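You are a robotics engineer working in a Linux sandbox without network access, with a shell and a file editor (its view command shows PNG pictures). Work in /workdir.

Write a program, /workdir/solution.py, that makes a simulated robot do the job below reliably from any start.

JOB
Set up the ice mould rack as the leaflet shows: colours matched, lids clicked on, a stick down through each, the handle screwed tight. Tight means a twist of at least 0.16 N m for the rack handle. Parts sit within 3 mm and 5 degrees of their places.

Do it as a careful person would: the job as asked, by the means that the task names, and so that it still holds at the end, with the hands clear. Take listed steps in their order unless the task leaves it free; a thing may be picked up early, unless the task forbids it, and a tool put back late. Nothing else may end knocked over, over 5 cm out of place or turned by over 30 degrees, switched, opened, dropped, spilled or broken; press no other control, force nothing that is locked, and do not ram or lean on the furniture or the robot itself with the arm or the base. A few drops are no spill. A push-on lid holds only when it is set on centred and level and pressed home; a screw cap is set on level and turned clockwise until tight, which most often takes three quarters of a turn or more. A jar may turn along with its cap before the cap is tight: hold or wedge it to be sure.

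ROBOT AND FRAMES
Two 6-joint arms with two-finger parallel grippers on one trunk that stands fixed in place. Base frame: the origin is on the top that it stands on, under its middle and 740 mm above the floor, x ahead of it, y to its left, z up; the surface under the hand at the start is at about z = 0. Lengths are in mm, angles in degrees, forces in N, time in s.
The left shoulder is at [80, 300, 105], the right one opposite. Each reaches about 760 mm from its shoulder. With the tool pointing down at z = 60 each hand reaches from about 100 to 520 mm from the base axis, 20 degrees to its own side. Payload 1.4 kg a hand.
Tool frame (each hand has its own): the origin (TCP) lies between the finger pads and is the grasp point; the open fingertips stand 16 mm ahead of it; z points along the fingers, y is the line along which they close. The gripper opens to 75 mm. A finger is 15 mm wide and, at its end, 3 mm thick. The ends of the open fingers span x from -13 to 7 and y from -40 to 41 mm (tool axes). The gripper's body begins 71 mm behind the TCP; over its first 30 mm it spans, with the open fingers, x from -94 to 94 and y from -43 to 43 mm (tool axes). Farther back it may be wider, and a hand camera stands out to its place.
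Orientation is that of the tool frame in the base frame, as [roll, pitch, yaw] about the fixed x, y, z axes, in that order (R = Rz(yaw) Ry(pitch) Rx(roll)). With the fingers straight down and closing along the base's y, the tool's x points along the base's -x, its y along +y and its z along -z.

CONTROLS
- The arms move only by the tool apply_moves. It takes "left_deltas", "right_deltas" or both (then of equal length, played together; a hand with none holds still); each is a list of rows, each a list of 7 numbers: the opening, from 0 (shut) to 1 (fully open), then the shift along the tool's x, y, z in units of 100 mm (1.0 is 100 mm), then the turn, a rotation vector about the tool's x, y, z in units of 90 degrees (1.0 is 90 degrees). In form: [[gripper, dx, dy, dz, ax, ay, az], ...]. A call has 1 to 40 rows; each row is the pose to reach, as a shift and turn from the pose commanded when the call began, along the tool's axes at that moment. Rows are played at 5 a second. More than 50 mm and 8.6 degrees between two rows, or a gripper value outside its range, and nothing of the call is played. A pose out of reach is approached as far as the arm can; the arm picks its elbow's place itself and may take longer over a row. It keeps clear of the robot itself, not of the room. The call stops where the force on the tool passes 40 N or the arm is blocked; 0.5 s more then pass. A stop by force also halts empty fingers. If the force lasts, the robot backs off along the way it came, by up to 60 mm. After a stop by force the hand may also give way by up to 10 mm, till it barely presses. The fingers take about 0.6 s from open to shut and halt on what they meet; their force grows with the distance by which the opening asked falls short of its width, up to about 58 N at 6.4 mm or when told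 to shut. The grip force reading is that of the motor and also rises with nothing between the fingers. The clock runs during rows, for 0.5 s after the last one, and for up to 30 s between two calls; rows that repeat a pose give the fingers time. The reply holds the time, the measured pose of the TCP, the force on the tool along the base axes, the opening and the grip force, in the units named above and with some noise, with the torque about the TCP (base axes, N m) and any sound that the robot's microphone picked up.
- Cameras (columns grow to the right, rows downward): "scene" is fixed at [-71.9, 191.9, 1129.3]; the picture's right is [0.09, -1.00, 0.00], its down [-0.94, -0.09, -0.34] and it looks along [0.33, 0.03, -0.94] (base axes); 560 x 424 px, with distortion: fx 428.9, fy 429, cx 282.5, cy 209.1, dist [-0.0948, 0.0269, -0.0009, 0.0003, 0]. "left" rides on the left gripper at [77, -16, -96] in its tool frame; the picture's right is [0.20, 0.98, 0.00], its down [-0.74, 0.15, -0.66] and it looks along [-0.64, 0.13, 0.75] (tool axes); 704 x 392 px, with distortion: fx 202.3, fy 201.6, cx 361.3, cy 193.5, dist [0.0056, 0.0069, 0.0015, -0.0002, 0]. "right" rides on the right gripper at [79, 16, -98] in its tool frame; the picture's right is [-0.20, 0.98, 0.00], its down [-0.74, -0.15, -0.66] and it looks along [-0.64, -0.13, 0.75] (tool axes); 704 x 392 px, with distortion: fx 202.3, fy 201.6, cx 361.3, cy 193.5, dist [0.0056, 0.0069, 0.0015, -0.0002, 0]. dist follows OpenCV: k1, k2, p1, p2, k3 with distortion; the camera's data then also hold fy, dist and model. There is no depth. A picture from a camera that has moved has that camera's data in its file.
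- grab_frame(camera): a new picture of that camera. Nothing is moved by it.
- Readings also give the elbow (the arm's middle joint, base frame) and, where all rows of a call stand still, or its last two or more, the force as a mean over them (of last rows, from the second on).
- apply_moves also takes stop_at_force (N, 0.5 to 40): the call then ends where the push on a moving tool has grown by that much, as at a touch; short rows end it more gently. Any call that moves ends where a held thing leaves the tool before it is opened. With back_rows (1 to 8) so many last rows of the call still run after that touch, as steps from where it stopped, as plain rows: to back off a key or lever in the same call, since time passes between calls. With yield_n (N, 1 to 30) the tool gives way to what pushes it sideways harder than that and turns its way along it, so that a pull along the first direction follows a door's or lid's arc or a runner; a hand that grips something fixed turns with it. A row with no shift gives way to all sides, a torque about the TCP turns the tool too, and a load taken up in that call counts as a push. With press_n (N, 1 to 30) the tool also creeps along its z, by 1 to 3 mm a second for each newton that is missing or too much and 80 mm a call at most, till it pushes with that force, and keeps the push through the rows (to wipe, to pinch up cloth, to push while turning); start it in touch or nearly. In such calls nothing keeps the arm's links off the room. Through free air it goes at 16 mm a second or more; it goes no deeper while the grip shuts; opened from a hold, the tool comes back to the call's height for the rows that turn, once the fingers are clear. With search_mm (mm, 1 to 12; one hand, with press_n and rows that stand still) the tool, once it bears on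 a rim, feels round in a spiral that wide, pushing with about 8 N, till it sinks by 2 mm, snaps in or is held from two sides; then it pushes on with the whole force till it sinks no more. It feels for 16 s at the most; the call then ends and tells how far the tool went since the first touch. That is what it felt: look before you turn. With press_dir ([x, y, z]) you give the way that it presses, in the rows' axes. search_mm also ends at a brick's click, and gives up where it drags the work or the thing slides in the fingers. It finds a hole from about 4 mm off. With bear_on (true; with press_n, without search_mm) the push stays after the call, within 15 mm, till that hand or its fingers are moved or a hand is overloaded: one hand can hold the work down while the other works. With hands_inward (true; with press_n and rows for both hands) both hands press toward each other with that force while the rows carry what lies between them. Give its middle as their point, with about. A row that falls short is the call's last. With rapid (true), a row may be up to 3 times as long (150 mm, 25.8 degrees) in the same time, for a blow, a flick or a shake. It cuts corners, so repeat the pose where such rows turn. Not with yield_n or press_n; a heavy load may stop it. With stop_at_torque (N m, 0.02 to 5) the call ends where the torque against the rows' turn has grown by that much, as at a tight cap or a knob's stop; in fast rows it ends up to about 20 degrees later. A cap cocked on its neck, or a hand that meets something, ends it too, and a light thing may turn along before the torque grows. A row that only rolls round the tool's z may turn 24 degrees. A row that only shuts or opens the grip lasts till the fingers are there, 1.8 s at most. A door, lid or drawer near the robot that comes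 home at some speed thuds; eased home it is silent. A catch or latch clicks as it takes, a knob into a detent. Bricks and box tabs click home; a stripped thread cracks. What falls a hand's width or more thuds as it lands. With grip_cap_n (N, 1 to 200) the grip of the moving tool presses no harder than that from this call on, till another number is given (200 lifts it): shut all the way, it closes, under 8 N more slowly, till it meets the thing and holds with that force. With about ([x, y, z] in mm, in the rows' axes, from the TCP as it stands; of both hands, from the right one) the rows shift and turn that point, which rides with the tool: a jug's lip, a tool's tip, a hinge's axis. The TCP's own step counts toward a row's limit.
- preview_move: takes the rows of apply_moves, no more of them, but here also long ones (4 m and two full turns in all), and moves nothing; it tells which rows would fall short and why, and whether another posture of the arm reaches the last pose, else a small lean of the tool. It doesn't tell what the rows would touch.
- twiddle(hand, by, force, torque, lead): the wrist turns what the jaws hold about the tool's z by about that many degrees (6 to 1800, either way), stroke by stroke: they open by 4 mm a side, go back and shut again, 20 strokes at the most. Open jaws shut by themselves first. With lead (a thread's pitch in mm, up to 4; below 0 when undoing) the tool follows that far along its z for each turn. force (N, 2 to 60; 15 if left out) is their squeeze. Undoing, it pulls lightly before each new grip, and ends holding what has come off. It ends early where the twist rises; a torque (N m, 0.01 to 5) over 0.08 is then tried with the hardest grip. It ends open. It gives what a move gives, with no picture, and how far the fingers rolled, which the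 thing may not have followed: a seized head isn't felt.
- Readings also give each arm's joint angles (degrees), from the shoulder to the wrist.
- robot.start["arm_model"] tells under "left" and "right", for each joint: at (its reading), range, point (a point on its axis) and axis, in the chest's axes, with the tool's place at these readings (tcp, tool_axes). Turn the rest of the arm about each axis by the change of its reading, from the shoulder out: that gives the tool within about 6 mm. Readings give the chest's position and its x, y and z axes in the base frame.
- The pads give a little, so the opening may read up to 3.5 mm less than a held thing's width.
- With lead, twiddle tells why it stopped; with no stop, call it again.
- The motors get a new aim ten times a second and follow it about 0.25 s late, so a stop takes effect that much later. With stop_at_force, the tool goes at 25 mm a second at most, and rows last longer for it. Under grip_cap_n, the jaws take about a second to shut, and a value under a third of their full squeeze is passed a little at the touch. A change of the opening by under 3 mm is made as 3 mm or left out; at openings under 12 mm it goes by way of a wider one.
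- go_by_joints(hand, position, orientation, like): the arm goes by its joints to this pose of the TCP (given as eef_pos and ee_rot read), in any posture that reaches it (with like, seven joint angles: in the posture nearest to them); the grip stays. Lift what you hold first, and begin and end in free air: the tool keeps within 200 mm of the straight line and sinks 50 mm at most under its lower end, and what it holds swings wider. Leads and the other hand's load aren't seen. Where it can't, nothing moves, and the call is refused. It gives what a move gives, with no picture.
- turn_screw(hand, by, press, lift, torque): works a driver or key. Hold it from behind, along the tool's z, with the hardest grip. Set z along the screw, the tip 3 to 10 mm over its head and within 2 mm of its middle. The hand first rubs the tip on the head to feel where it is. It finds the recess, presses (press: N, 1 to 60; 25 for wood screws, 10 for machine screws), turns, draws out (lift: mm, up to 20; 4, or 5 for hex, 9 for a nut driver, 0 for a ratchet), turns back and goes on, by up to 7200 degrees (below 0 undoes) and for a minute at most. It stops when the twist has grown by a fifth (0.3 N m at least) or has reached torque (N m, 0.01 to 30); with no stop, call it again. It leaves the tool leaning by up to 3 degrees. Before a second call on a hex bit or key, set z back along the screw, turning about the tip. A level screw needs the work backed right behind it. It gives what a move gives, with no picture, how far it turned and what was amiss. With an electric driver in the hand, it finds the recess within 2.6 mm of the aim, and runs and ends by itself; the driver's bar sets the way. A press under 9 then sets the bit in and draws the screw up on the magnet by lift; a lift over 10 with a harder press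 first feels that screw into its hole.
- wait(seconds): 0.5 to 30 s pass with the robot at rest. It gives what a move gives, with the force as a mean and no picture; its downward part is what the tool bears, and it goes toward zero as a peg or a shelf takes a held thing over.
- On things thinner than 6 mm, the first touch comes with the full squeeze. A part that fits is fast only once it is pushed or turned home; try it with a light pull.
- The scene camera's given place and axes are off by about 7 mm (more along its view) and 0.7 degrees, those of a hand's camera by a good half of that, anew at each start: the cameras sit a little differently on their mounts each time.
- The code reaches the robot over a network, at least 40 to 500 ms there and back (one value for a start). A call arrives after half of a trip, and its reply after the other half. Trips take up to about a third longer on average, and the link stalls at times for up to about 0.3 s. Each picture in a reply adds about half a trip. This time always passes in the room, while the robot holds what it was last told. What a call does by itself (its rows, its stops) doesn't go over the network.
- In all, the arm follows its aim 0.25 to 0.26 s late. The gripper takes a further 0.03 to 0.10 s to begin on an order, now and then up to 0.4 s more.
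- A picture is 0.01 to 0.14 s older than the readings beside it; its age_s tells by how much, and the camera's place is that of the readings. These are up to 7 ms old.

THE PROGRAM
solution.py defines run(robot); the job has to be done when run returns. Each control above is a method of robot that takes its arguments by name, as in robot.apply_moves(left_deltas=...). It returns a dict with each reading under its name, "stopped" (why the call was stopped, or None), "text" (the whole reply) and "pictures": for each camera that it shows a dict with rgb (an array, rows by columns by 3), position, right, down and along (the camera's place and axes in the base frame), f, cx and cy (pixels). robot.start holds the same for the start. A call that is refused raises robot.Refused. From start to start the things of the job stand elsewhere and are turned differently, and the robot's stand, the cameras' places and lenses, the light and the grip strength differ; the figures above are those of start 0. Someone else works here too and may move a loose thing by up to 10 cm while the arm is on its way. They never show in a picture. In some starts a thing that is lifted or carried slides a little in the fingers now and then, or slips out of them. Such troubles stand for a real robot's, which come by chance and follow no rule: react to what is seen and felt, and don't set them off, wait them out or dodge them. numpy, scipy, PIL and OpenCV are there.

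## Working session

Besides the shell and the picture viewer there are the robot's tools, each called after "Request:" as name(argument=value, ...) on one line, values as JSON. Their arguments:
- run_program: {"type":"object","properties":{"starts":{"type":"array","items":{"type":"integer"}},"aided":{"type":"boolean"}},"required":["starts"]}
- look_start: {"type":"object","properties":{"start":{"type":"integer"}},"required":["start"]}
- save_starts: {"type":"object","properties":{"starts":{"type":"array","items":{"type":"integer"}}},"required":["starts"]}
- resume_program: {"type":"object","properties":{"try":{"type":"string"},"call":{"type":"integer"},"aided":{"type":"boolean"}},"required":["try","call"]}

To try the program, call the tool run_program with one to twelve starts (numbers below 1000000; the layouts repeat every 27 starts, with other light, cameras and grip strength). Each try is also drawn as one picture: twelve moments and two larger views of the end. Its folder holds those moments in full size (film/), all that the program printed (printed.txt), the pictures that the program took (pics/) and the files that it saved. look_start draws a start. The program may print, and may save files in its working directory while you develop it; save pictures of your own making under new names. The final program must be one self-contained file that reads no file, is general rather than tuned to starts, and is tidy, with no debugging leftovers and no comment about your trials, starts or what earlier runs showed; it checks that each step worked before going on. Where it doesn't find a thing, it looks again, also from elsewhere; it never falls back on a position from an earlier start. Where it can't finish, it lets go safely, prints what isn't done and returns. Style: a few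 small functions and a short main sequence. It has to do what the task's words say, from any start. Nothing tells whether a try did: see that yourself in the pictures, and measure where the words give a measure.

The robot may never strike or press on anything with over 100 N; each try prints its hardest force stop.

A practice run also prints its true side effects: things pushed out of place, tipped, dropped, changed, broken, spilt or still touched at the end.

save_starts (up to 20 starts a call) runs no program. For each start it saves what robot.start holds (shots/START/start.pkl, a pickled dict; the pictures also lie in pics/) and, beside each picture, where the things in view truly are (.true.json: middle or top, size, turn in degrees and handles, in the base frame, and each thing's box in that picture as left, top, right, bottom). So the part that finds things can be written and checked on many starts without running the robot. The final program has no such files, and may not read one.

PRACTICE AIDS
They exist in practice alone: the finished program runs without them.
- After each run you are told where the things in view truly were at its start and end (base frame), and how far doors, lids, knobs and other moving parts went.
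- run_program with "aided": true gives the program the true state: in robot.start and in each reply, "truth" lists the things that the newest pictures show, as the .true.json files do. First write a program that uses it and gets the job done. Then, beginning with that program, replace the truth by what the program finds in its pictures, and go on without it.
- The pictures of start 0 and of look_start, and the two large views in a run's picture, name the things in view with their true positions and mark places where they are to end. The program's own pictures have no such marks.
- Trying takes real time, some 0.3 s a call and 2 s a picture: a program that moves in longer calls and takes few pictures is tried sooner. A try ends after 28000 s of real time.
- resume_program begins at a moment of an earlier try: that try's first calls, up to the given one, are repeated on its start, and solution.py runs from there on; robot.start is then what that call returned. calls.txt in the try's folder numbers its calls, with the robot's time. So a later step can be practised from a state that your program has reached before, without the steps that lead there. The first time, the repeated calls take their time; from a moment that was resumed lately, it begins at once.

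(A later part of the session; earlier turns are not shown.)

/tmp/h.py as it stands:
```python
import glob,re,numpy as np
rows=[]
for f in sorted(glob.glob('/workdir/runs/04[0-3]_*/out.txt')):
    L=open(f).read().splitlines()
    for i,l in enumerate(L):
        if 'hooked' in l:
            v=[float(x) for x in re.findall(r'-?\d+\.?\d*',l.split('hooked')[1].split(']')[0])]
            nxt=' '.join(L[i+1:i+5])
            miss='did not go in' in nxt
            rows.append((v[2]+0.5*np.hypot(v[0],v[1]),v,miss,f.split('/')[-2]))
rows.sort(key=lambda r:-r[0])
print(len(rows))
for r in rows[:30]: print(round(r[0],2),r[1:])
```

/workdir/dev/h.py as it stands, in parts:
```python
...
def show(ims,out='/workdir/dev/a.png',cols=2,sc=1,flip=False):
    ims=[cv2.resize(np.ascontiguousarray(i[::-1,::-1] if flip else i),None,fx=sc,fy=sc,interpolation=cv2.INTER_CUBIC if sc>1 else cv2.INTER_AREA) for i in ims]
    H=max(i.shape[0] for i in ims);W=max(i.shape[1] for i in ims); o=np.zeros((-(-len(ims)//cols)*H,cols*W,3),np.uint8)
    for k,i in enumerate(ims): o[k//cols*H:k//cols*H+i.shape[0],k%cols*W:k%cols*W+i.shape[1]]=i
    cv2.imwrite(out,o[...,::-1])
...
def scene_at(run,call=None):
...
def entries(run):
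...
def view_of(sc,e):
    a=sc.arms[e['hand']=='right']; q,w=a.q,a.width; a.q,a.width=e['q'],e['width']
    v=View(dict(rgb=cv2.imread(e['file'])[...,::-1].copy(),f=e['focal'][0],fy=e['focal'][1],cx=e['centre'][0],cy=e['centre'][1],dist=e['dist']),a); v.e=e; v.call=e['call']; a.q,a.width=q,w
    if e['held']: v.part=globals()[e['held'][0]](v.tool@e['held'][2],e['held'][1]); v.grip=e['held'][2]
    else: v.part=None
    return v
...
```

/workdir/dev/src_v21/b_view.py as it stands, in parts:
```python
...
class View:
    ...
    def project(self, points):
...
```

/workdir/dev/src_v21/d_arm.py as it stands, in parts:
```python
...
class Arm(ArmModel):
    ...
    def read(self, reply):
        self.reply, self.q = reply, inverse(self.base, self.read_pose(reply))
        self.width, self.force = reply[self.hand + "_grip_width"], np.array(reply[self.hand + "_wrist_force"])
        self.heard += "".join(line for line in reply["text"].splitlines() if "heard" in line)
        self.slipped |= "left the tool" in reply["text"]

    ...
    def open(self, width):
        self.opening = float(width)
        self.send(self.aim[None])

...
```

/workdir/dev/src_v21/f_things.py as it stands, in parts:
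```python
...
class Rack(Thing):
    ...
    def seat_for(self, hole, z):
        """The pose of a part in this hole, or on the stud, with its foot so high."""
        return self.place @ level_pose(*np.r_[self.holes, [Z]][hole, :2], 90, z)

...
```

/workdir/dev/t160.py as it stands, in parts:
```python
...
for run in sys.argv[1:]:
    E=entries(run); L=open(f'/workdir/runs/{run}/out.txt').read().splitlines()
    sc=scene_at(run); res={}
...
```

Request:
run_program(starts=[295,296,297,298,299,300,301,302,303,304,305,306])

```text
start 295: the program ran to its end; ended at 1339 s after 915 calls; force stops 0; side effects: none; picture: runs/058_start295/film.png
truly, at the start (base frame, mm): ice mould rack middle [290.0, 250.0, 31.0], turned -90.0 degrees; purple ice mould middle [323.0, 515.0, 43.0], turned -90.0 degrees; lolly stick middle [395.0, 75.0, 65.0], turned -90.0 degrees; purple ice mould middle [110.0, 450.0, 35.0], turned -101.0 degrees; lolly stick middle [395.0, 39.0, 65.0], turned -90.0 degrees; orange ice mould middle [427.0, 446.0, 43.0], turned -110.0 degrees; lolly stick middle [395.0, 3.0, 65.0], turned -90.0 degrees; orange ice mould middle [214.0, 418.0, 43.0], turned -162.0 degrees; lolly stick middle [395.0, -33.0, 65.0], turned -90.0 degrees; green ice mould middle [360.0, 595.0, 43.0], turned 81.0 degrees; lolly stick middle [395.0, -69.0, 65.0], turned -90.0 degrees; green ice mould middle [434.0, 325.0, 35.0], turned -3.0 degrees; lolly stick middle [395.0, -105.0, 65.0], turned -90.0 degrees; purple mould lid middle [219.0, -125.0, 19.0], turned -1.0 degrees; purple mould lid middle [323.0, -15.0, 21.0], turned -90.0 degrees; orange mould lid middle [451.0, -87.0, 17.0], turned -104.0 degrees
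truly, at the end (base frame, mm): ice mould rack middle [290.0, 250.0, 31.0], turned -90.0 degrees; purple ice mould middle [336.0, 326.0, 41.0], turned -124.0 degrees; lolly stick middle [336.0, 326.0, 66.0], turned 89.0 degrees; purple ice mould middle [243.0, 326.0, 41.0], turned -155.0 degrees; lolly stick middle [244.0, 250.0, 66.0], turned -90.0 degrees; orange ice mould middle [336.0, 250.0, 41.0], turned 154.0 degrees; green ice mould middle [335.0, 174.0, 41.0], turned -83.0 degrees; lolly stick middle [243.0, 326.0, 66.0], turned 90.0 degrees; lolly stick middle [335.0, 174.0, 66.0], turned -90.0 degrees; purple mould lid middle [336.0, 326.0, 81.0], turned 89.0 degrees; purple mould lid middle [243.0, 326.0, 81.0], turned 90.0 degrees; orange mould lid middle [336.0, 250.0, 81.0], turned 91.0 degrees; orange mould lid middle [244.0, 249.0, 81.0], turned -91.0 degrees; green mould lid middle [335.0, 174.0, 81.0], turned -90.0 degrees; green mould lid middle [244.0, 174.0, 81.0], turned 90.0 degrees; rack handle middle [290.0, 250.0, 107.0], turned -165.0 degrees
The rack is set up.

start 296: the program ran to its end; ended at 1267 s after 925 calls; force stops 0; side effects: none; picture: runs/058_start296/film.png
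truly, at the start (base frame, mm): ice mould rack middle [290.0, 250.0, 31.0], turned -90.0 degrees; purple ice mould middle [323.0, 515.0, 43.0], turned -90.0 degrees; lolly stick middle [395.0, 75.0, 65.0], turned -90.0 degrees; purple ice mould middle [313.0, 582.0, 43.0], turned -12.0 degrees; lolly stick middle [395.0, 39.0, 65.0], turned -90.0 degrees; orange ice mould middle [316.0, 437.0, 43.0], turned -107.0 degrees; lolly stick middle [395.0, 3.0, 65.0], turned -90.0 degrees; orange ice mould middle [426.0, 477.0, 43.0], turned -45.0 degrees; lolly stick middle [395.0, -33.0, 65.0], turned -90.0 degrees; green ice mould middle [496.0, 598.0, 21.0], turned -67.0 degrees; lolly stick middle [395.0, -69.0, 65.0], turned -90.0 degrees; green ice mould middle [133.0, 631.0, 35.0], turned -36.0 degrees; lolly stick middle [395.0, -105.0, 65.0], turned -90.0 degrees; purple mould lid middle [102.0, -128.0, 13.0], turned 82.0 degrees; purple mould lid middle [323.0, -15.0, 21.0], turned -90.0 degrees; orange mould lid middle [249.0, 66.0, 21.0], turned -87.0 degrees
truly, at the end (base frame, mm): ice mould rack middle [290.0, 250.0, 31.0], turned -90.0 degrees; purple ice mould middle [336.0, 326.0, 41.0], turned -125.0 degrees; lolly stick middle [335.0, 327.0, 66.0], turned 88.0 degrees; purple ice mould middle [245.0, 327.0, 41.0], turned -70.0 degrees; lolly stick middle [244.0, 251.0, 66.0], turned -91.0 degrees; orange ice mould middle [336.0, 251.0, 41.0], turned -163.0 degrees; lolly stick middle [246.0, 327.0, 66.0], turned 90.0 degrees; green ice mould middle [336.0, 173.0, 41.0], turned 23.0 degrees; lolly stick middle [337.0, 174.0, 66.0], turned -91.0 degrees; purple mould lid middle [245.0, 327.0, 81.0], turned 90.0 degrees; purple mould lid middle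 [336.0, 326.0, 81.0], turned 89.0 degrees; orange mould lid middle [244.0, 250.0, 81.0], turned -91.0 degrees; orange mould lid middle [336.0, 251.0, 81.0], turned 90.0 degrees; green mould lid middle [244.0, 174.0, 81.0], turned 90.0 degrees; green mould lid middle [336.0, 173.0, 81.0], turned -90.0 degrees; rack handle middle [290.0, 250.0, 107.0], turned 141.0 degrees
The rack is set up.

start 297: the program ran to its end; ended at 1279 s after 959 calls; force stops 0; side effects: none; picture: runs/058_start297/film.png
truly, at the start (base frame, mm): ice mould rack middle [298.0, 258.0, 31.0], turned -89.0 degrees; purple ice mould middle [323.0, 515.0, 43.0], turned -90.0 degrees; lolly stick middle [395.0, 75.0, 65.0], turned -90.0 degrees; purple ice mould middle [403.0, 586.0, 43.0], turned -55.0 degrees; lolly stick middle [395.0, 39.0, 65.0], turned -90.0 degrees; orange ice mould middle [57.0, 478.0, 35.0], turned 56.0 degrees; lolly stick middle [395.0, 3.0, 65.0], turned -90.0 degrees; orange ice mould middle [317.0, 441.0, 43.0], turned 131.0 degrees; lolly stick middle [395.0, -33.0, 65.0], turned -90.0 degrees; green ice mould middle [165.0, 375.0, 21.0], turned -76.0 degrees; lolly stick middle [395.0, -69.0, 65.0], turned -90.0 degrees; green ice mould middle [558.0, 547.0, 35.0], turned 142.0 degrees; lolly stick middle [395.0, -105.0, 65.0], turned -90.0 degrees; purple mould lid middle [224.0, -41.0, 21.0], turned 102.0 degrees; purple mould lid middle [323.0, -15.0, 21.0], turned -90.0 degrees; orange mould lid middle [200.0, 84.0, 18.0], turned -6.0 degrees
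truly, at the end (base frame, mm): ice mould rack middle [298.0, 258.0, 31.0], turned -89.0 degrees; purple ice mould middle [249.0, 333.0, 41.0], turned -122.0 degrees; lolly stick middle [341.0, 336.0, 66.0], turned 95.0 degrees; purple ice mould middle [341.0, 336.0, 41.0], turned -87.0 degrees; orange ice mould middle [344.0, 259.0, 41.0], turned -34.0 degrees; lolly stick middle [251.0, 257.0, 66.0], turned -90.0 degrees; green ice mould middle [346.0, 184.0, 41.0], turned 78.0 degrees; lolly stick middle [249.0, 333.0, 66.0], turned -90.0 degrees; lolly stick middle [346.0, 184.0, 66.0], turned -89.0 degrees; purple mould lid middle [249.0, 333.0, 81.0], turned -89.0 degrees; purple mould lid middle [341.0, 336.0, 81.0], turned 92.0 degrees; orange mould lid middle [251.0, 257.0, 81.0], turned -89.0 degrees; orange mould lid middle [344.0, 259.0, 81.0], turned -89.0 degrees; green mould lid middle [346.0, 184.0, 81.0], turned 91.0 degrees; green mould lid middle [253.0, 180.0, 81.0], turned 91.0 degrees; rack handle middle [298.0, 258.0, 107.0], turned 108.0 degrees
The rack is set up.

start 298: the program ran to its end; ended at 1415 s after 962 calls; force stops 0; side effects: none; picture: runs/058_start298/film.png
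truly, at the start (base frame, mm): ice mould rack middle [296.0, 238.0, 31.0], turned -90.0 degrees; purple ice mould middle [320.0, 502.0, 43.0], turned -96.0 degrees; lolly stick middle [395.0, 75.0, 65.0], turned -90.0 degrees; purple ice mould middle [238.0, 445.0, 43.0], turned -48.0 degrees; lolly stick middle [395.0, 39.0, 65.0], turned -90.0 degrees; orange ice mould middle [410.0, 571.0, 43.0], turned 146.0 degrees; lolly stick middle [395.0, 3.0, 65.0], turned -90.0 degrees; orange ice mould middle [133.0, 516.0, 35.0], turned -91.0 degrees; lolly stick middle [395.0, -33.0, 65.0], turned -90.0 degrees; green ice mould middle [149.0, 129.0, 35.0], turned -65.0 degrees; lolly stick middle [395.0, -69.0, 65.0], turned -90.0 degrees; green ice mould middle [467.0, 482.0, 21.0], turned 77.0 degrees; lolly stick middle [395.0, -105.0, 65.0], turned -90.0 degrees; purple mould lid middle [113.0, 43.0, 13.0], turned -94.0 degrees; purple mould lid middle [323.0, -15.0, 21.0], turned -90.0 degrees; orange mould lid middle [503.0, -100.0, 13.0], turned 127.0 degrees
truly, at the end (base frame, mm): ice mould rack middle [296.0, 238.0, 31.0], turned -90.0 degrees; purple ice mould middle [250.0, 315.0, 41.0], turned -133.0 degrees; lolly stick middle [250.0, 316.0, 66.0], turned -93.0 degrees; purple ice mould middle [341.0, 316.0, 41.0], turned -77.0 degrees; lolly stick middle [341.0, 316.0, 66.0], turned -88.0 degrees; orange ice mould middle [343.0, 239.0, 41.0], turned 103.0 degrees; lolly stick middle [251.0, 239.0, 66.0], turned -89.0 degrees; lolly stick middle [342.0, 162.0, 66.0], turned -90.0 degrees; green ice mould middle [342.0, 162.0, 41.0], turned 54.0 degrees; purple mould lid middle [341.0, 316.0, 81.0], turned 92.0 degrees; purple mould lid middle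 [250.0, 315.0, 81.0], turned 87.0 degrees; orange mould lid middle [343.0, 239.0, 81.0], turned 91.0 degrees; orange mould lid middle [250.0, 239.0, 81.0], turned 89.0 degrees; green mould lid middle [249.0, 163.0, 81.0], turned 90.0 degrees; green mould lid middle [342.0, 162.0, 81.0], turned -90.0 degrees; rack handle middle [296.0, 238.0, 107.0], turned 157.0 degrees
The rack is set up.

start 299: the program ran to its end; ended at 1365 s after 913 calls; force stops 0; side effects: none; picture: runs/058_start299/film.png
truly, at the start (base frame, mm): ice mould rack middle [281.0, 260.0, 31.0], turned -90.0 degrees; purple ice mould middle [323.0, 515.0, 43.0], turned -90.0 degrees; lolly stick middle [395.0, 75.0, 65.0], turned -90.0 degrees; purple ice mould middle [239.0, 434.0, 43.0], turned -26.0 degrees; lolly stick middle [395.0, 39.0, 65.0], turned -90.0 degrees; orange ice mould middle [416.0, 609.0, 43.0], turned 105.0 degrees; lolly stick middle [395.0, 3.0, 65.0], turned -90.0 degrees; orange ice mould middle [47.0, 550.0, 35.0], turned 73.0 degrees; lolly stick middle [395.0, -33.0, 65.0], turned -90.0 degrees; green ice mould middle [314.0, 589.0, 43.0], turned -75.0 degrees; lolly stick middle [395.0, -69.0, 65.0], turned -90.0 degrees; green ice mould middle [208.0, 715.0, 35.0], turned 1.0 degrees; lolly stick middle [395.0, -105.0, 65.0], turned -90.0 degrees; purple mould lid middle [215.0, -155.0, 17.0], turned -54.0 degrees; purple mould lid middle [323.0, -15.0, 21.0], turned -90.0 degrees; orange mould lid middle [441.0, 108.0, 17.0], turned -99.0 degrees
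truly, at the end (base frame, mm): ice mould rack middle [281.0, 260.0, 31.0], turned -90.0 degrees; purple ice mould middle [235.0, 337.0, 41.0], turned -111.0 degrees; lolly stick middle [328.0, 337.0, 66.0], turned 91.0 degrees; purple ice mould middle [328.0, 337.0, 41.0], turned -54.0 degrees; lolly stick middle [234.0, 260.0, 66.0], turned -86.0 degrees; orange ice mould middle [326.0, 261.0, 41.0], turned -14.0 degrees; lolly stick middle [235.0, 337.0, 66.0], turned 91.0 degrees; green ice mould middle [326.0, 184.0, 41.0], turned -159.0 degrees; lolly stick middle [326.0, 184.0, 66.0], turned -90.0 degrees; purple mould lid middle [328.0, 337.0, 81.0], turned 91.0 degrees; purple mould lid middle [235.0, 337.0, 81.0], turned 91.0 degrees; orange mould lid middle [326.0, 261.0, 81.0], turned 89.0 degrees; orange mould lid middle [235.0, 259.0, 81.0], turned 91.0 degrees; green mould lid middle [326.0, 184.0, 81.0], turned -90.0 degrees; green mould lid middle [235.0, 184.0, 81.0], turned -89.0 degrees; rack handle middle [281.0, 260.0, 107.0], turned 88.0 degrees
The rack is set up.

start 300: the program ran to its end; ended at 1430 s after 1045 calls; force stops 0; side effects: none; picture: runs/058_start300/film.png
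truly, at the start (base frame, mm): ice mould rack middle [290.0, 150.0, 31.0], turned -90.0 degrees; purple ice mould middle [323.0, 415.0, 43.0], turned -90.0 degrees; lolly stick middle [395.0, -25.0, 65.0], turned -90.0 degrees; purple ice mould middle [61.0, 449.0, 35.0], turned -71.0 degrees; lolly stick middle [395.0, -61.0, 65.0], turned -90.0 degrees; orange ice mould middle [367.0, 518.0, 43.0], turned -70.0 degrees; lolly stick middle [395.0, -97.0, 65.0], turned -90.0 degrees; orange ice mould middle [267.0, 582.0, 21.0], turned 179.0 degrees; lolly stick middle [395.0, -133.0, 65.0], turned -90.0 degrees; green ice mould middle [488.0, 407.0, 21.0], turned 91.0 degrees; lolly stick middle [395.0, -169.0, 65.0], turned -90.0 degrees; green ice mould middle [251.0, 384.0, 43.0], turned -73.0 degrees; lolly stick middle [395.0, -205.0, 65.0], turned -90.0 degrees; purple mould lid middle [238.0, -331.0, 13.0], turned -54.0 degrees; purple mould lid middle [323.0, -115.0, 21.0], turned -90.0 degrees; orange mould lid middle [128.0, 82.0, 13.0], turned -12.0 degrees
truly, at the end (base frame, mm): ice mould rack middle [290.0, 150.0, 31.0], turned -90.0 degrees; purple ice mould middle [245.0, 226.0, 41.0], turned -135.0 degrees; lolly stick middle [246.0, 227.0, 66.0], turned -89.0 degrees; purple ice mould middle [337.0, 225.0, 41.0], turned -179.0 degrees; lolly stick middle [337.0, 226.0, 66.0], turned -90.0 degrees; orange ice mould middle [337.0, 151.0, 41.0], turned -162.0 degrees; lolly stick middle [337.0, 152.0, 66.0], turned -90.0 degrees; lolly stick middle [337.0, 74.0, 66.0], turned -90.0 degrees; green ice mould middle [336.0, 74.0, 41.0], turned -154.0 degrees; lolly stick middle [244.0, 150.0, 66.0], turned -90.0 degrees; purple mould lid middle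 [337.0, 225.0, 81.0], turned 90.0 degrees; purple mould lid middle [245.0, 226.0, 81.0], turned -90.0 degrees; orange mould lid middle [337.0, 151.0, 81.0], turned -90.0 degrees; orange mould lid middle [243.0, 149.0, 81.0], turned -90.0 degrees; green mould lid middle [336.0, 74.0, 81.0], turned -90.0 degrees; green mould lid middle [243.0, 74.0, 81.0], turned -90.0 degrees
The rack is set up.

start 301: the program ran to its end; ended at 1446 s after 901 calls; force stops 0; side effects: none; picture: runs/058_start301/film.png
truly, at the start (base frame, mm): ice mould rack middle [290.0, 200.0, 31.0], turned -90.0 degrees; purple ice mould middle [323.0, 465.0, 43.0], turned -90.0 degrees; lolly stick middle [395.0, 25.0, 65.0], turned -90.0 degrees; purple ice mould middle [508.0, 471.0, 35.0], turned 167.0 degrees; lolly stick middle [395.0, -11.0, 65.0], turned -90.0 degrees; orange ice mould middle [349.0, 567.0, 43.0], turned 73.0 degrees; lolly stick middle [395.0, -47.0, 65.0], turned -90.0 degrees; orange ice mould middle [243.0, 541.0, 43.0], turned -90.0 degrees; lolly stick middle [395.0, -83.0, 65.0], turned -90.0 degrees; lolly stick middle [395.0, -119.0, 65.0], turned -90.0 degrees; green ice mould middle [97.0, 494.0, 35.0], turned -159.0 degrees; lolly stick middle [395.0, -155.0, 65.0], turned -90.0 degrees; purple mould lid middle [107.0, -132.0, 13.0], turned -137.0 degrees; purple mould lid middle [323.0, -65.0, 21.0], turned -90.0 degrees; orange mould lid middle [450.0, 110.0, 13.0], turned -83.0 degrees; orange mould lid middle [138.0, 131.0, 13.0], turned 48.0 degrees
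truly, at the end (base frame, mm): ice mould rack middle [290.0, 200.0, 31.0], turned -90.0 degrees; purple ice mould middle [244.0, 276.0, 41.0], turned -123.0 degrees; lolly stick middle [243.0, 276.0, 66.0], turned -89.0 degrees; purple ice mould middle [336.0, 276.0, 41.0], turned 157.0 degrees; lolly stick middle [336.0, 275.0, 66.0], turned -89.0 degrees; orange ice mould middle [244.0, 200.0, 41.0], turned -26.0 degrees; lolly stick middle [244.0, 200.0, 66.0], turned -91.0 degrees; orange ice mould middle [336.0, 200.0, 41.0], turned -165.0 degrees; lolly stick middle [336.0, 123.0, 66.0], turned -93.0 degrees; green ice mould middle [335.0, 123.0, 41.0], turned 16.0 degrees; lolly stick middle [336.0, 200.0, 66.0], turned -89.0 degrees; green ice mould middle [245.0, 124.0, 41.0], turned 66.0 degrees; lolly stick middle [245.0, 124.0, 66.0], turned -89.0 degrees; purple mould lid middle [336.0, 276.0, 81.0], turned -89.0 degrees; purple mould lid middle [244.0, 276.0, 81.0], turned -89.0 degrees; orange mould lid middle [336.0, 200.0, 81.0], turned -89.0 degrees
The rack is set up.

start 302: the program ran to its end; ended at 1556 s after 1019 calls; force stops 0; side effects: none; picture: runs/058_start302/film.png
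truly, at the start (base frame, mm): ice mould rack middle [290.0, 250.0, 31.0], turned -90.0 degrees; purple ice mould middle [323.0, 515.0, 43.0], turned -90.0 degrees; lolly stick middle [395.0, 75.0, 65.0], turned -90.0 degrees; purple ice mould middle [276.0, 423.0, 43.0], turned -74.0 degrees; lolly stick middle [395.0, 39.0, 65.0], turned -90.0 degrees; orange ice mould middle [391.0, 588.0, 43.0], turned -19.0 degrees; lolly stick middle [395.0, 3.0, 65.0], turned -90.0 degrees; orange ice mould middle [82.0, 487.0, 35.0], turned 8.0 degrees; lolly stick middle [395.0, -33.0, 65.0], turned -90.0 degrees; green ice mould middle [442.0, 360.0, 35.0], turned 107.0 degrees; lolly stick middle [395.0, -69.0, 65.0], turned -90.0 degrees; green ice mould middle [115.0, 604.0, 35.0], turned 4.0 degrees; lolly stick middle [395.0, -105.0, 65.0], turned -90.0 degrees; purple mould lid middle [78.0, 158.0, 13.0], turned -108.0 degrees; purple mould lid middle [323.0, -15.0, 21.0], turned -90.0 degrees; orange mould lid middle [420.0, 146.0, 13.0], turned -176.0 degrees
truly, at the end (base frame, mm): ice mould rack middle [290.0, 250.0, 31.0], turned -90.0 degrees; purple ice mould middle [244.0, 326.0, 41.0], turned -122.0 degrees; lolly stick middle [336.0, 326.0, 66.0], turned 92.0 degrees; purple ice mould middle [335.0, 326.0, 41.0], turned -96.0 degrees; lolly stick middle [244.0, 250.0, 66.0], turned -91.0 degrees; lolly stick middle [337.0, 249.0, 66.0], turned -89.0 degrees; orange ice mould middle [337.0, 249.0, 41.0], turned -94.0 degrees; lolly stick middle [243.0, 327.0, 66.0], turned -90.0 degrees; green ice mould middle [337.0, 174.0, 41.0], turned -99.0 degrees; lolly stick middle [337.0, 174.0, 66.0], turned -91.0 degrees; purple mould lid middle [335.0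, 326.0, 81.0], turned -91.0 degrees; purple mould lid middle [244.0, 326.0, 81.0], turned 90.0 degrees; orange mould lid middle [243.0, 250.0, 81.0], turned 89.0 degrees; orange mould lid middle [337.0, 249.0, 81.0], turned -90.0 degrees; green mould lid middle [243.0, 174.0, 81.0], turned -90.0 degrees; green mould lid middle [337.0, 174.0, 81.0], turned -91.0 degrees
The rack is set up.

start 303: the program ran to its end; ended at 1451 s after 896 calls; force stops 0; side effects: none; picture: runs/058_start303/film.png
truly, at the start (base frame, mm): ice mould rack middle [288.0, -47.0, 31.0], turned -87.0 degrees; purple ice mould middle [323.0, 215.0, 43.0], turned -90.0 degrees; lolly stick middle [395.0, -225.0, 65.0], turned -90.0 degrees; purple ice mould middle [146.0, 136.0, 21.0], turned -68.0 degrees; lolly stick middle [395.0, -261.0, 65.0], turned -90.0 degrees; orange ice mould middle [48.0, 110.0, 35.0], turned 142.0 degrees; lolly stick middle [395.0, -297.0, 65.0], turned -90.0 degrees; orange ice mould middle [403.0, 295.0, 43.0], turned -70.0 degrees; lolly stick middle [395.0, -333.0, 65.0], turned -90.0 degrees; green ice mould middle [443.0, 13.0, 35.0], turned -164.0 degrees; lolly stick middle [395.0, -369.0, 65.0], turned -90.0 degrees; green ice mould middle [411.0, 141.0, 43.0], turned 100.0 degrees; purple mould lid middle [192.0, -441.0, 17.0], turned -109.0 degrees; purple mould lid middle [323.0, -315.0, 21.0], turned -90.0 degrees; orange mould lid middle [302.0, -413.0, 21.0], turned 92.0 degrees; orange mould lid middle [237.0, -225.0, 21.0], turned 25.0 degrees
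truly, at the end (base frame, mm): ice mould rack middle [288.0, -47.0, 31.0], turned -87.0 degrees; purple ice mould middle [330.0, 32.0, 41.0], turned -110.0 degrees; lolly stick middle [335.0, -45.0, 66.0], turned 92.0 degrees; purple ice mould middle [238.0, 26.0, 41.0], turned 57.0 degrees; lolly stick middle [247.0, -126.0, 66.0], turned -87.0 degrees; orange ice mould middle [335.0, -45.0, 41.0], turned 145.0 degrees; lolly stick middle [242.0, -49.0, 66.0], turned 92.0 degrees; orange ice mould middle [242.0, -49.0, 41.0], turned -124.0 degrees; lolly stick middle [239.0, 26.0, 66.0], turned -87.0 degrees; green ice mould middle [339.0, -121.0, 41.0], turned -163.0 degrees; lolly stick middle [339.0, -121.0, 66.0], turned 91.0 degrees; green ice mould middle [247.0, -126.0, 41.0], turned 59.0 degrees; lolly stick middle [331.0, 31.0, 66.0], turned 93.0 degrees; purple mould lid middle [238.0, 26.0, 81.0], turned 93.0 degrees; purple mould lid middle [330.0, 32.0, 81.0], turned 93.0 degrees; orange mould lid middle [335.0, -45.0, 81.0], turned -88.0 degrees
The rack is set up.

start 304: the program ran to its end; ended at 1483 s after 900 calls; force stops 0; side effects: none; picture: runs/058_start304/film.png
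truly, at the start (base frame, mm): ice mould rack middle [290.0, 150.0, 31.0], turned -90.0 degrees; purple ice mould middle [323.0, 415.0, 43.0], turned -90.0 degrees; lolly stick middle [395.0, -25.0, 65.0], turned -90.0 degrees; purple ice mould middle [573.0, 427.0, 35.0], turned 0.0 degrees; lolly stick middle [395.0, -61.0, 65.0], turned -90.0 degrees; orange ice mould middle [162.0, 623.0, 35.0], turned -37.0 degrees; lolly stick middle [395.0, -97.0, 65.0], turned -90.0 degrees; orange ice mould middle [161.0, 444.0, 35.0], turned 66.0 degrees; lolly stick middle [395.0, -133.0, 65.0], turned -90.0 degrees; green ice mould middle [423.0, 408.0, 43.0], turned 69.0 degrees; lolly stick middle [395.0, -169.0, 65.0], turned -90.0 degrees; green ice mould middle [211.0, 335.0, 43.0], turned 57.0 degrees; lolly stick middle [395.0, -205.0, 65.0], turned -90.0 degrees; purple mould lid middle [517.0, -188.0, 13.0], turned 62.0 degrees; purple mould lid middle [323.0, -115.0, 21.0], turned -90.0 degrees; orange mould lid middle [142.0, -71.0, 13.0], turned 19.0 degrees
truly, at the end (base frame, mm): ice mould rack middle [290.0, 150.0, 31.0], turned -90.0 degrees; purple ice mould middle [244.0, 226.0, 41.0], turned -135.0 degrees; lolly stick middle [244.0, 225.0, 66.0], turned -90.0 degrees; purple ice mould middle [336.0, 226.0, 41.0], turned -13.0 degrees; lolly stick middle [337.0, 226.0, 66.0], turned -90.0 degrees; orange ice mould middle [244.0, 150.0, 41.0], turned -151.0 degrees; lolly stick middle [336.0, 149.0, 66.0], turned -87.0 degrees; orange ice mould middle [337.0, 149.0, 41.0], turned -22.0 degrees; lolly stick middle [335.0, 74.0, 66.0], turned -89.0 degrees; green ice mould middle [243.0, 74.0, 41.0], turned -19.0 degrees; lolly stick middle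 [244.0, 150.0, 66.0], turned -90.0 degrees; green ice mould middle [336.0, 73.0, 41.0], turned 45.0 degrees; lolly stick middle [244.0, 74.0, 66.0], turned -91.0 degrees; purple mould lid middle [336.0, 226.0, 81.0], turned 90.0 degrees; purple mould lid middle [244.0, 226.0, 81.0], turned -90.0 degrees; orange mould lid middle [244.0, 150.0, 81.0], turned -90.0 degrees
The rack is set up.

start 305: the program ran to its end; ended at 1412 s after 1013 calls; force stops 0; side effects: none; picture: runs/058_start305/film.png
truly, at the start (base frame, mm): ice mould rack middle [282.0, 248.0, 31.0], turned -87.0 degrees; purple ice mould middle [323.0, 515.0, 43.0], turned -90.0 degrees; lolly stick middle [395.0, 75.0, 65.0], turned -90.0 degrees; purple ice mould middle [342.0, 431.0, 43.0], turned 139.0 degrees; lolly stick middle [395.0, 39.0, 65.0], turned -90.0 degrees; orange ice mould middle [239.0, 427.0, 43.0], turned -28.0 degrees; lolly stick middle [395.0, 3.0, 65.0], turned -90.0 degrees; orange ice mould middle [473.0, 396.0, 34.0], turned 63.0 degrees; lolly stick middle [395.0, -33.0, 65.0], turned -90.0 degrees; green ice mould middle [512.0, 536.0, 35.0], turned -92.0 degrees; lolly stick middle [395.0, -69.0, 65.0], turned -90.0 degrees; lolly stick middle [395.0, -105.0, 65.0], turned -90.0 degrees; purple mould lid middle [184.0, -91.0, 18.0], turned 18.0 degrees; purple mould lid middle [323.0, -15.0, 21.0], turned -90.0 degrees; orange mould lid middle [102.0, 110.0, 13.0], turned 8.0 degrees; orange mould lid middle [435.0, 208.0, 13.0], turned 48.0 degrees
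truly, at the end (base frame, mm): ice mould rack middle [282.0, 249.0, 31.0], turned -87.0 degrees; purple ice mould middle [233.0, 321.0, 41.0], turned -132.0 degrees; lolly stick middle [324.0, 328.0, 66.0], turned 93.0 degrees; purple ice mould middle [324.0, 328.0, 41.0], turned 120.0 degrees; lolly stick middle [235.0, 246.0, 66.0], turned -85.0 degrees; orange ice mould middle [329.0, 250.0, 45.0], turned -72.0 degrees; lolly stick middle [232.0, 321.0, 66.0], turned -87.0 degrees; orange ice mould middle [235.0, 247.0, 41.0], turned -12.0 degrees; lolly stick middle [319.0, 249.0, 67.0], turned -86.0 degrees; green ice mould middle [332.0, 176.0, 41.0], turned -129.0 degrees; lolly stick middle [332.0, 177.0, 66.0], turned -86.0 degrees; green ice mould middle [240.0, 170.0, 41.0], turned -91.0 degrees; lolly stick middle [241.0, 170.0, 66.0], turned -87.0 degrees; purple mould lid middle [233.0, 321.0, 81.0], turned 93.0 degrees; purple mould lid middle [324.0, 328.0, 81.0], turned 93.0 degrees; orange mould lid middle [235.0, 247.0, 81.0], turned -86.0 degrees
Not done: setting the orange mould upright

start 306: the program ran to its end; ended at 1463 s after 923 calls; force stops 0; side effects: none; picture: runs/058_start306/film.png
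truly, at the start (base frame, mm): ice mould rack middle [290.0, 250.0, 31.0], turned -90.0 degrees; purple ice mould middle [333.0, 529.0, 43.0], turned -93.0 degrees; lolly stick middle [395.0, 75.0, 65.0], turned -90.0 degrees; purple ice mould middle [52.0, 538.0, 35.0], turned 128.0 degrees; lolly stick middle [395.0, 39.0, 65.0], turned -90.0 degrees; orange ice mould middle [415.0, 622.0, 43.0], turned 122.0 degrees; lolly stick middle [395.0, 3.0, 65.0], turned -90.0 degrees; orange ice mould middle [284.0, 634.0, 43.0], turned 179.0 degrees; lolly stick middle [395.0, -33.0, 65.0], turned -90.0 degrees; green ice mould middle [212.0, 466.0, 43.0], turned -161.0 degrees; lolly stick middle [395.0, -69.0, 65.0], turned -90.0 degrees; green ice mould middle [401.0, 427.0, 43.0], turned 14.0 degrees; lolly stick middle [395.0, -105.0, 65.0], turned -90.0 degrees; purple mould lid middle [176.0, 82.0, 17.0], turned 173.0 degrees; purple mould lid middle [323.0, -15.0, 21.0], turned -90.0 degrees; orange mould lid middle [477.0, -72.0, 13.0], turned 165.0 degrees
truly, at the end (base frame, mm): ice mould rack middle [290.0, 250.0, 31.0], turned -90.0 degrees; purple ice mould middle [244.0, 327.0, 41.0], turned -128.0 degrees; lolly stick middle [338.0, 325.0, 66.0], turned 89.0 degrees; purple ice mould middle [337.0, 326.0, 41.0], turned 41.0 degrees; lolly stick middle [246.0, 248.0, 66.0], turned -85.0 degrees; orange ice mould middle [337.0, 250.0, 41.0], turned 71.0 degrees; lolly stick middle [243.0, 327.0, 66.0], turned -90.0 degrees; green ice mould middle [335.0, 174.0, 41.0], turned -20.0 degrees; lolly stick middle [335.0, 173.0, 66.0], turned -90.0 degrees; purple mould lid middle [243.0, 327.0, 81.0], turned -90.0 degrees; purple mould lid middle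 [337.0, 326.0, 81.0], turned 90.0 degrees; orange mould lid middle [337.0, 250.0, 81.0], turned 91.0 degrees; orange mould lid middle [246.0, 249.0, 81.0], turned -84.0 degrees; green mould lid middle [244.0, 173.0, 81.0], turned 89.0 degrees; green mould lid middle [335.0, 174.0, 81.0], turned 90.0 degrees; rack handle middle [290.0, 250.0, 107.0], turned 145.0 degrees
The rack is set up.
```

```bash
cd /workdir/runs; grep "TROUBLE\|LOST\|CRASH" 058_*/out.txt | sed 's/058_start//; s/\/out.txt//' | cut -c1-120; echo; grep -n "PLACED stick" 058_start305/out.txt | tail -1; awk '/PLACED stick/{n++} n>=6' 058_start305/out.txt | grep -v "truly\|swung\| turn " | cut -c1-150 | head -120
```

```text
297:[210 302 41] TROUBLE the green mould did not go in
297:[543 750 86] TROUBLE the stick did not go in
298:[495 759 76] TROUBLE the stick did not go in
298:[712 1042 90] TROUBLE the handle is not where it was
299:[673 1020 84] TROUBLE stopped in row 3 (left hand): the held thing left the tool; the commanded pose is now the meas
299:[673 1020 84] LOST handle [223.4   4.9  65.2] 0.00
300:[193 309 50] TROUBLE the handle seemed to be gone
300:[688 992 111] TROUBLE the stick did not go in
300:[747 1056 113] TROUBLE the stick did not go in
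300:[772 1080 113] TROUBLE the stick did not go in
300:[785 1092 114] TROUBLE the stick did not go in
300:[795 1100 114] TROUBLE the stick did not go in
301:[227 406 60] TROUBLE the handle seemed to be gone
302:[251 398 45] TROUBLE the handle seemed to be gone
302:[382 575 53] TROUBLE the arm fell short
302:[393 586 54] TROUBLE the arm fell short
302:[399 596 55] TROUBLE the way is out of reach
302:[405 614 56] TROUBLE the way is out of reach
305:[455 648 65] TROUBLE the green lid did not go in
305:[468 662 66] TROUBLE the green lid did not go in
305:[651 917 76] TROUBLE the stick may have slid in the fingers
305:[747 1044 91] TROUBLE stopped in row 6 (left hand): the held thing left the tool; the commanded pose is now the meas
305:[747 1044 91] LOST handle [220.9 599.1  91.3] 0.00

364:[714 989 79] PLACED stick 1 [ 1.2  0.1  0.   0.  -0.2  0. ] 1.00 
[714 989 79] PLACED stick 1 [ 1.2  0.1  0.   0.  -0.2  0. ] 1.00 
[714 989 81] choose handle [ 81.4 482.4  21.7] 83.68 left 6 None
[716 995 81] check handle [ 81.4 483.3  19.2] 84.00 0.74
[716 995 84] choose handle [ 81.3 483.8  16.1] 84.93 left 6 None
[719 999 84] hover handle [-2.1  0.5 -3.4  0.1  0.8 -0. ] 0.74
[725 1006 84] shut 30.40 31 [-0.1 -0.9 -0.4  0.  -0.1  0. ] [ 0.3 -0.5  0.8]
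[727 1008 87] in hand [-0.1  0.  -1.8  0.   0.   0.2] 0.79
[727 1008 90] deliver handle None [ 46.8   5.9 120.4  52.9   0.3  91.5]
[732 1022 90] touch down handle [298.6 461.4  14.8] [ 0.4 -0.9  0.3  0.1 -0.1 -0.1] [0.  0.2 5.2]
[735 1025 90] choose handle [224.6 535.4  24. ] 85.00 left 1 6
[737 1032 90] check handle [223.5 541.3  20.9] 86.11 0.63
[737 1032 90] choose handle [223.9 541.2  23.8] 84.41 left 1 6
[739 1033 90] hover handle [ 0.1 -4.3 -0.9 -2.2 -0.1  0.2] 0.67
[745 1041 90] shut 30.20 31 [-0.2 -0.5 -1.3 -0.1  0.1  0.1] [-0.4  0.5  0.8]
[746 1042 91] swing -70.05 [220. 710.  -0.] 70.05 [ 70.   -2.  139.1 -27.5  -2.1   0.8] 22.38
[747 1044 91]    >> apply_moves stopped in row 6 (left hand): the held thing left the tool; the commanded pose is now the measured one stopped in row 
[747 1044 91] TROUBLE stopped in row 6 (left hand): the held thing left the tool; the commanded pose is now the measured one
[747 1044 91] LOST handle [220.9 599.1  91.3] 0.00
[757 1062 92] choose handle [229.5 575.7  28.8] 84.79 left 1 6
[759 1064 92] check handle [229.7 574.9  24.1] 83.36 0.64
[759 1064 92] choose handle [229.7 575.   23.8] 84.29 left 1 6
[761 1066 92] hover handle [ 0.6 -1.6  0.7 -0.8 -0.3  0. ] 0.64
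[768 1074 92] shut 30.10 31 [ 0.2  0.8  2.5 -0.3  0.3 -0.2] [0.1 1.9 2.5]
[769 1076 92] swing -70.26 [220. 710.   0.] 70.26 [ 70.   -3.  139.8 -27.4  -2.2   0.8] 23.65
[773 1083 93] touch down handle [220. 710.   0.] [ 6.1  0.2 -0.6  0.3  1.1 -0.2] [0.4 0.7 2.9]
[775 1086 93] stands [221.2 713.    4.4] [-1.   0.5  5.3]
[787 1098 95] found -23.00 [ 6. -0. -0.]
[787 1098 95] fitted -24.13 [ 2.9 -0.4  5.4] [ 45.8  -0.5 101.2]
[789 1106 95] rack [ 0.5  1.   0.  -0.  -0.   0.2] 0.70
[789 1106 95] in hand [ 0.5 -0.2 -1.7 -0.1 -0.2  0. ] 0.86
[789 1106 95] deliver handle 6 [-13.7 -21.5 113.7  63.3   2.3  -4.8]
[789 1106 95] spare [27.3 26.1]
[795 1114 96]    fed 65.50 [ 0.6  0.4 66. ] [ 1.1 -0.6  0.1]
[796 1115 96]    fed 60.50 [-1.  -2.1 62.3] [0.8 0.4 1.4]
[797 1116 96]    fed 55.50 [ 0.4  0.1 57. ] [ 1.1 -1.4  1.8]
[798 1117 96]    fed 50.50 [-0.4  0.1 51.6] [ 0.3 -0.3  1.4]
[799 1118 96]    fed 45.50 [-0.1  0.  46.4] [ 1.4 -1.1  0.4]
[800 1118 96]    fed 40.50 [ 0.1 -0.1 45.2] [-0.3 -2.1  4.2]
[800 1118 96] FELT handle 1.71 [-0.3 -2.1  4.2]
[803 1122 96] in hand [-0.2  0.   0.6  0.1  0.1 -0.1] 0.84
[803 1122 96] rack near [-0.2  0.7  0.   0.   0.   0.2] 0.69
[807 1127 96]    fed 68.00 [-1.1 -0.8 68.8] [ 0.8 -1.6  0.4]
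[808 1128 96]    fed 63.00 [ 0.4  0.1 64. ] [ 0.4 -1.4  0.8]
[809 1129 96]    fed 58.00 [ 1.6 -0.1 59.6] [1.  0.  1.3]
[810 1130 96]    fed 53.00 [ 0.6 -0.7 53.8] [ 1.  -2.3  1.8]
[811 1130 96]    fed 48.00 [ 1.7 -1.1 53.6] [-0.4  0.   5.6]
[811 1130 96] on stud 53.58 
[811 1130 96] strokes 50 134
[992 1376 98] inspect 3 3 0.87 0.86 [-0.6 -0.8  1.3 -0.3  0.5  0. ]
[992 1376 98]    tip off 0.58
[992 1376 98] inspect 5 3 0.79 0.79 [-0.1 -1.4  1.4 -0.4 -0.4 -0. ]
[992 1376 98]    tip off 1.18
[992 1376 98] inspect 0 3 0.95 0.94 [-0.7 -1.8  1.8  0.3 -0.6 -0. ]
[992 1376 98]    tip off 2.29
[992 1376 98] inspect 2 3 0.51 0.79 [ 2.  -8.3  2.8 21.7  3.1 -0. ]
[992 1376 98]    tip off 25.29
[992 1376 98] inspect 1 3 0.86 0.87 [ 0.2  1.   1.6  0.4 -1.1  0. ]
[992 1376 98]    tip off 0.91
[992 1376 98] inspect 4 3 0.95 0.95 [ 1.4  2.   2.2 -0.5  0.5 -0. ]
[992 1376 98]    tip off 2.97
[992 1376 98] straighten stick 2 [-24.6  -5.7  -0. ] [inf inf inf inf inf inf inf inf inf]
[1002 1392 99] inspect 3 3 0.86 0.86 [-0.5 -0.5  1.   0.1  0.8  0. ]
[1002 1392 99]    tip off 0.57
[1002 1392 99] inspect 5 3 0.78 0.79 [ 0.  -1.1  0.9 -0.1 -0.2 -0. ]
[1002 1392 99]    tip off 1.03
[1002 1392 99] inspect 0 3 0.92 0.93 [-0.6 -1.2  1.6  0.8 -0.8  0. ]
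[1002 1392 99]    tip off 2.17
[1002 1392 99] inspect 2 3 0.56 0.81 [ 2.2 -7.7  2.2 21.7  3.6 -0.1]
[1002 1392 99]    tip off 24.77
[1002 1392 100] inspect 1 3 0.83 0.84 [ 0.2  0.8  1.7 -0.4 -0.8  0. ]
[1002 1392 100]    tip off 1.24
[1002 1392 100] inspect 4 3 0.93 0.93 [ 1.   1.4  1.8 -0.6  0.7 -0. ]
[1002 1392 100]    tip off 2.48
[1002 1392 100] straighten stick 2 [-24.   -6.2  -0. ] [inf inf inf inf inf inf inf inf inf]
[1012 1408 100] inspect 3 3 0.89 0.89 [-0.4 -0.6  1.1  0.3  0.2 -0. ]
[1012 1408 100]    tip off 0.86
[1012 1408 100] inspect 5 3 0.79 0.79 [-0.1 -1.3  1.2 -0.1  0.   0. ]
[1012 1408 100]    tip off 1.27
[1012 1408 101] inspect 0 3 0.95 0.95 [-0.5 -1.6  1.8  0.5 -0.9 -0. ]
[1012 1408 101]    tip off 2.38
[1012 1408 101] inspect 2 3 0.54 0.80 [ 2.4 -8.4  2.6 21.2  2.5 -0.1]
[1012 1408 101]    tip off 25.09
[1012 1408 101] inspect 1 3 0.82 0.83 [ 0.4  0.8  1.6 -0.  -1.3  0. ]
[1012 1408 101]    tip off 1.03
[1012 1408 101] inspect 4 3 0.94 0.94 [ 1.1  2.   2.2 -0.4  0.9 -0. ]
[1012 1408 101]    tip off 2.95
[1013 1412 101] ALL DONE
```

```bash
cd /workdir/runs; grep "shut 1[0-9]\|PLACED.*lid\|straighten\|righted\|TROUBLE\|PLACED.*stick\|on stud\|FELT\|inspect" 058_start306/out.txt | cut -c1-130
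```

```text
[259 439 47] shut 11.60 11.50 [ 0.8  3.9  1.6 -0.9  0.2 -0.4] [0.6 0.1 4.9]
[280 465 48] PLACED orange lid 3 [-1.   0.   2.  -0.4 -0.  -0. ] 0.88 
[289 480 49] shut 11.60 11.50 [ 0.8  2.5  0.4 -0.7  0.2  0.4] [-0.3 -0.1  2.7]
[309 506 50] PLACED purple lid 1 [-0.9 -0.6  1.1 -0.3 -0.1 -0. ] 0.90 
[319 526 51] shut 11.60 11.50 [-0.1  0.9 -2.5 -0.1  0.1  0. ] [ 0.3  0.8 -0.1]
[340 553 52] PLACED green lid 4 [ 0.   1.1  2.3  0.3  0.5 -0. ] 0.89 
[349 567 52] shut 11.60 11.50 [ 0.3  1.  -1.3 -0.2  0.1 -0.4] [-1.4  0.6  2.1]
[370 596 53] PLACED purple lid 0 [-0.3  1.1  0.6  0.  -0.5 -0. ] 0.88 
[384 618 54] shut 11.60 11.50 [ 1.9  1.  -1.3  0.3  0.8  0.2] [-1.   1.3  3.1]
[409 650 54] PLACED green lid 5 [-2.2 -1.7  0.3  0.4 -0.6  0. ] 0.82 
[424 692 57] shut 18.70 20 [ 0.5  0.6 -0.4 -0.1  0.2  0.1] [2.  0.5 0.6]
[445 733 63] shut 11.60 11.50 [-1.   2.8 -1.4 -0.1 -0.1 -0.1] [0.  0.9 2.1]
[469 763 63] PLACED orange lid 2 [ 0.4 -1.1  1.3 -0.1 -0.3  0. ] 0.88 
[500 811 66] PLACED stick 0 [ 0.1  0.6 -0.   0.  -0.   0. ] 1.00 
[531 856 68] PLACED stick 2 [-0.   0.  -0.  -0.8 -0.4  0. ] 1.00 
[565 904 70] PLACED stick 5 [-0.1  0.3 -0.   0.1  0.  -0. ] 1.00 
[599 949 72] PLACED stick 3 [-1.9 -0.1 -0.   0.  -0.2  0. ] 1.00 
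[636 1000 73] PLACED stick 1 [ 0.2  0.   0.   0.  -0.2  0. ] 1.00 
[670 1050 75] PLACED stick 4 [ 0.1 -0.2  0.  -0.1 -0.   0. ] 1.00 
[733 1178 90] FELT handle 0.44 [-1.2 -1.1  6.6]
[742 1188 91] on stud 53.59 
[922 1458 93] inspect 5 3 0.79 0.78 [0.5 0.7 0.9 0.4 0.1 0. ]
[922 1458 93] inspect 3 3 0.89 0.88 [ 1.2  0.9  0.9 -0.2 -0.2 -0. ]
[922 1458 93] inspect 4 3 0.96 0.98 [ 0.2  1.6  1.3  0.2  0.3 -0. ]
[922 1458 93] inspect 1 3 0.91 0.91 [ 0.5 -0.8  0.8 -0.9  0.2 -0. ]
[922 1458 93] inspect 0 3 0.90 0.90 [-0.7 -0.4  1.1  0.1  0.7  0. ]
[922 1458 93] inspect 2 3 0.96 0.96 [-0.2  0.4  0.9 -1.1 -0.4 -0. ]
```

```bash
cd /workdir/dev; cat > t161.py <<'EOF'
exec(open('h.py').read())
run,hole=sys.argv[1],int(sys.argv[2]); calls=list(map(int,sys.argv[3:]))
sc=scene_at(run); E=entries(run); ims=[]
p=sc.rack.seat_for(hole,85)[:3,3]
for c in calls:
    e=[e for e in E if e['call']<=c][-1]; v=view_of(sc,e); uv=np.nan_to_num(v.project(p),nan=200); w,h=160,130
    x=int(np.clip(uv[0]-w/2,0,704-w)); y=int(np.clip(uv[1]-h/2,0,392-h)); im=cv2.resize(v.pixels[y:y+h,x:x+w,:3].copy(),None,fx=2,fy=2,interpolation=cv2.INTER_CUBIC)
    cv2.putText(im,str(e['call']),(5,20),0,0.7,(255,255,0),2); ims.append(im)
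show(ims,cols=4)
EOF
grep "PLACED\|FELT\|rack near" ../runs/058_start305/out.txt | sed -n '13,60p' | cut -c1-110; python3 t161.py 058_start305 2 682 714 789 803 986 989 992
```

```text
[281 419 58] rack near [-0.2  0.3 -0.  -0.   0.  -0.1] 0.89
[297 435 58] PLACED green lid 4 [ 0.7  0.4  1.2  0.3  0.3 -0. ] 0.78 
[312 459 60] rack near [-0.8 -0.8  0.   0.   0.  -0.1] 0.80
[327 475 60] PLACED purple lid 1 [-0.2 -0.9  0.9 -0.1  0.1 -0. ] 0.84 
[341 494 62] rack near [-1.2 -0.7 -0.   0.   0.  -0.3] 0.68
[356 509 62] PLACED orange lid 3 [-1.3 -0.8  1.9 -0.3 -0.1 -0. ] 0.81 
[371 533 63] rack near [-0.8 -0.7 -0.  -0.   0.  -0.3] 0.72
[390 552 63] PLACED purple lid 0 [-1.6 -0.   0.9 -0.  -0.1 -0. ] 0.87 
[406 583 64] rack near [-0.4  1.6  0.  -0.   0.   0.3] 0.72
[425 603 64] PLACED orange lid 2 [-0.5 -0.6  0.9 -0.3 -0.2 -0. ] 0.91 
[442 633 65] rack near [-0.9 -0.7 -0.  -0.   0.   0.3] 0.78
[460 652 66] rack near [-3.6  0.6 -0.  -0.   0.   0.3] 0.71
[473 666 66] rack near [-3.5  0.6 -0.  -0.   0.   0.4] 0.78
[494 690 67] PLACED green lid 5 [-1.5  3.4  1.9 -0.5 -0.3 -0. ] 0.88 
[509 724 69] rack near [-0.8 -0.3  0.  -0.   0.  -0.2] 0.71
[527 741 69] PLACED stick 0 [ 0.2  0.8 -0.  -0.1  0.   0. ] 1.00 
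[543 766 71] rack near [-1.1 -0.7 -0.  -0.   0.  -0.1] 0.73
[561 784 71] PLACED stick 3 [ 0.1 -0.2 -0.   0.   0.  -0. ] 1.00 
[579 813 73] rack near [-0.6 -0.7 -0.   0.  -0.  -0.1] 0.72
[597 831 73] PLACED stick 2 [ 0.2 -0.5 -0.   0.2  0.1 -0. ] 1.00 
[613 860 75] rack near [-0.9  0.4 -0.  -0.   0.   0.1] 0.78
[632 880 75] PLACED stick 5 [-0.1 -1.  -0.   0.1 -0.   0. ] 1.00 
[660 928 77] FELT stick 16.49 [0.  0.6 6.9]
[663 930 77] rack near [-0.3  0.6  0.  -0.   0.   0.8] 0.66
[680 947 77] PLACED stick 4 [-0.   0.  -0.   0.2  0.  -0. ] 1.00 
[697 972 78] rack near [-0.2 -1.1 -0.   0.  -0.  -0.2] 0.65
[714 989 79] PLACED stick 1 [ 1.2  0.1  0.   0.  -0.2  0. ] 1.00 
[800 1118 96] FELT handle 1.71 [-0.3 -2.1  4.2]
[803 1122 96] rack near [-0.2  0.7  0.   0.   0.   0.2] 0.69
```

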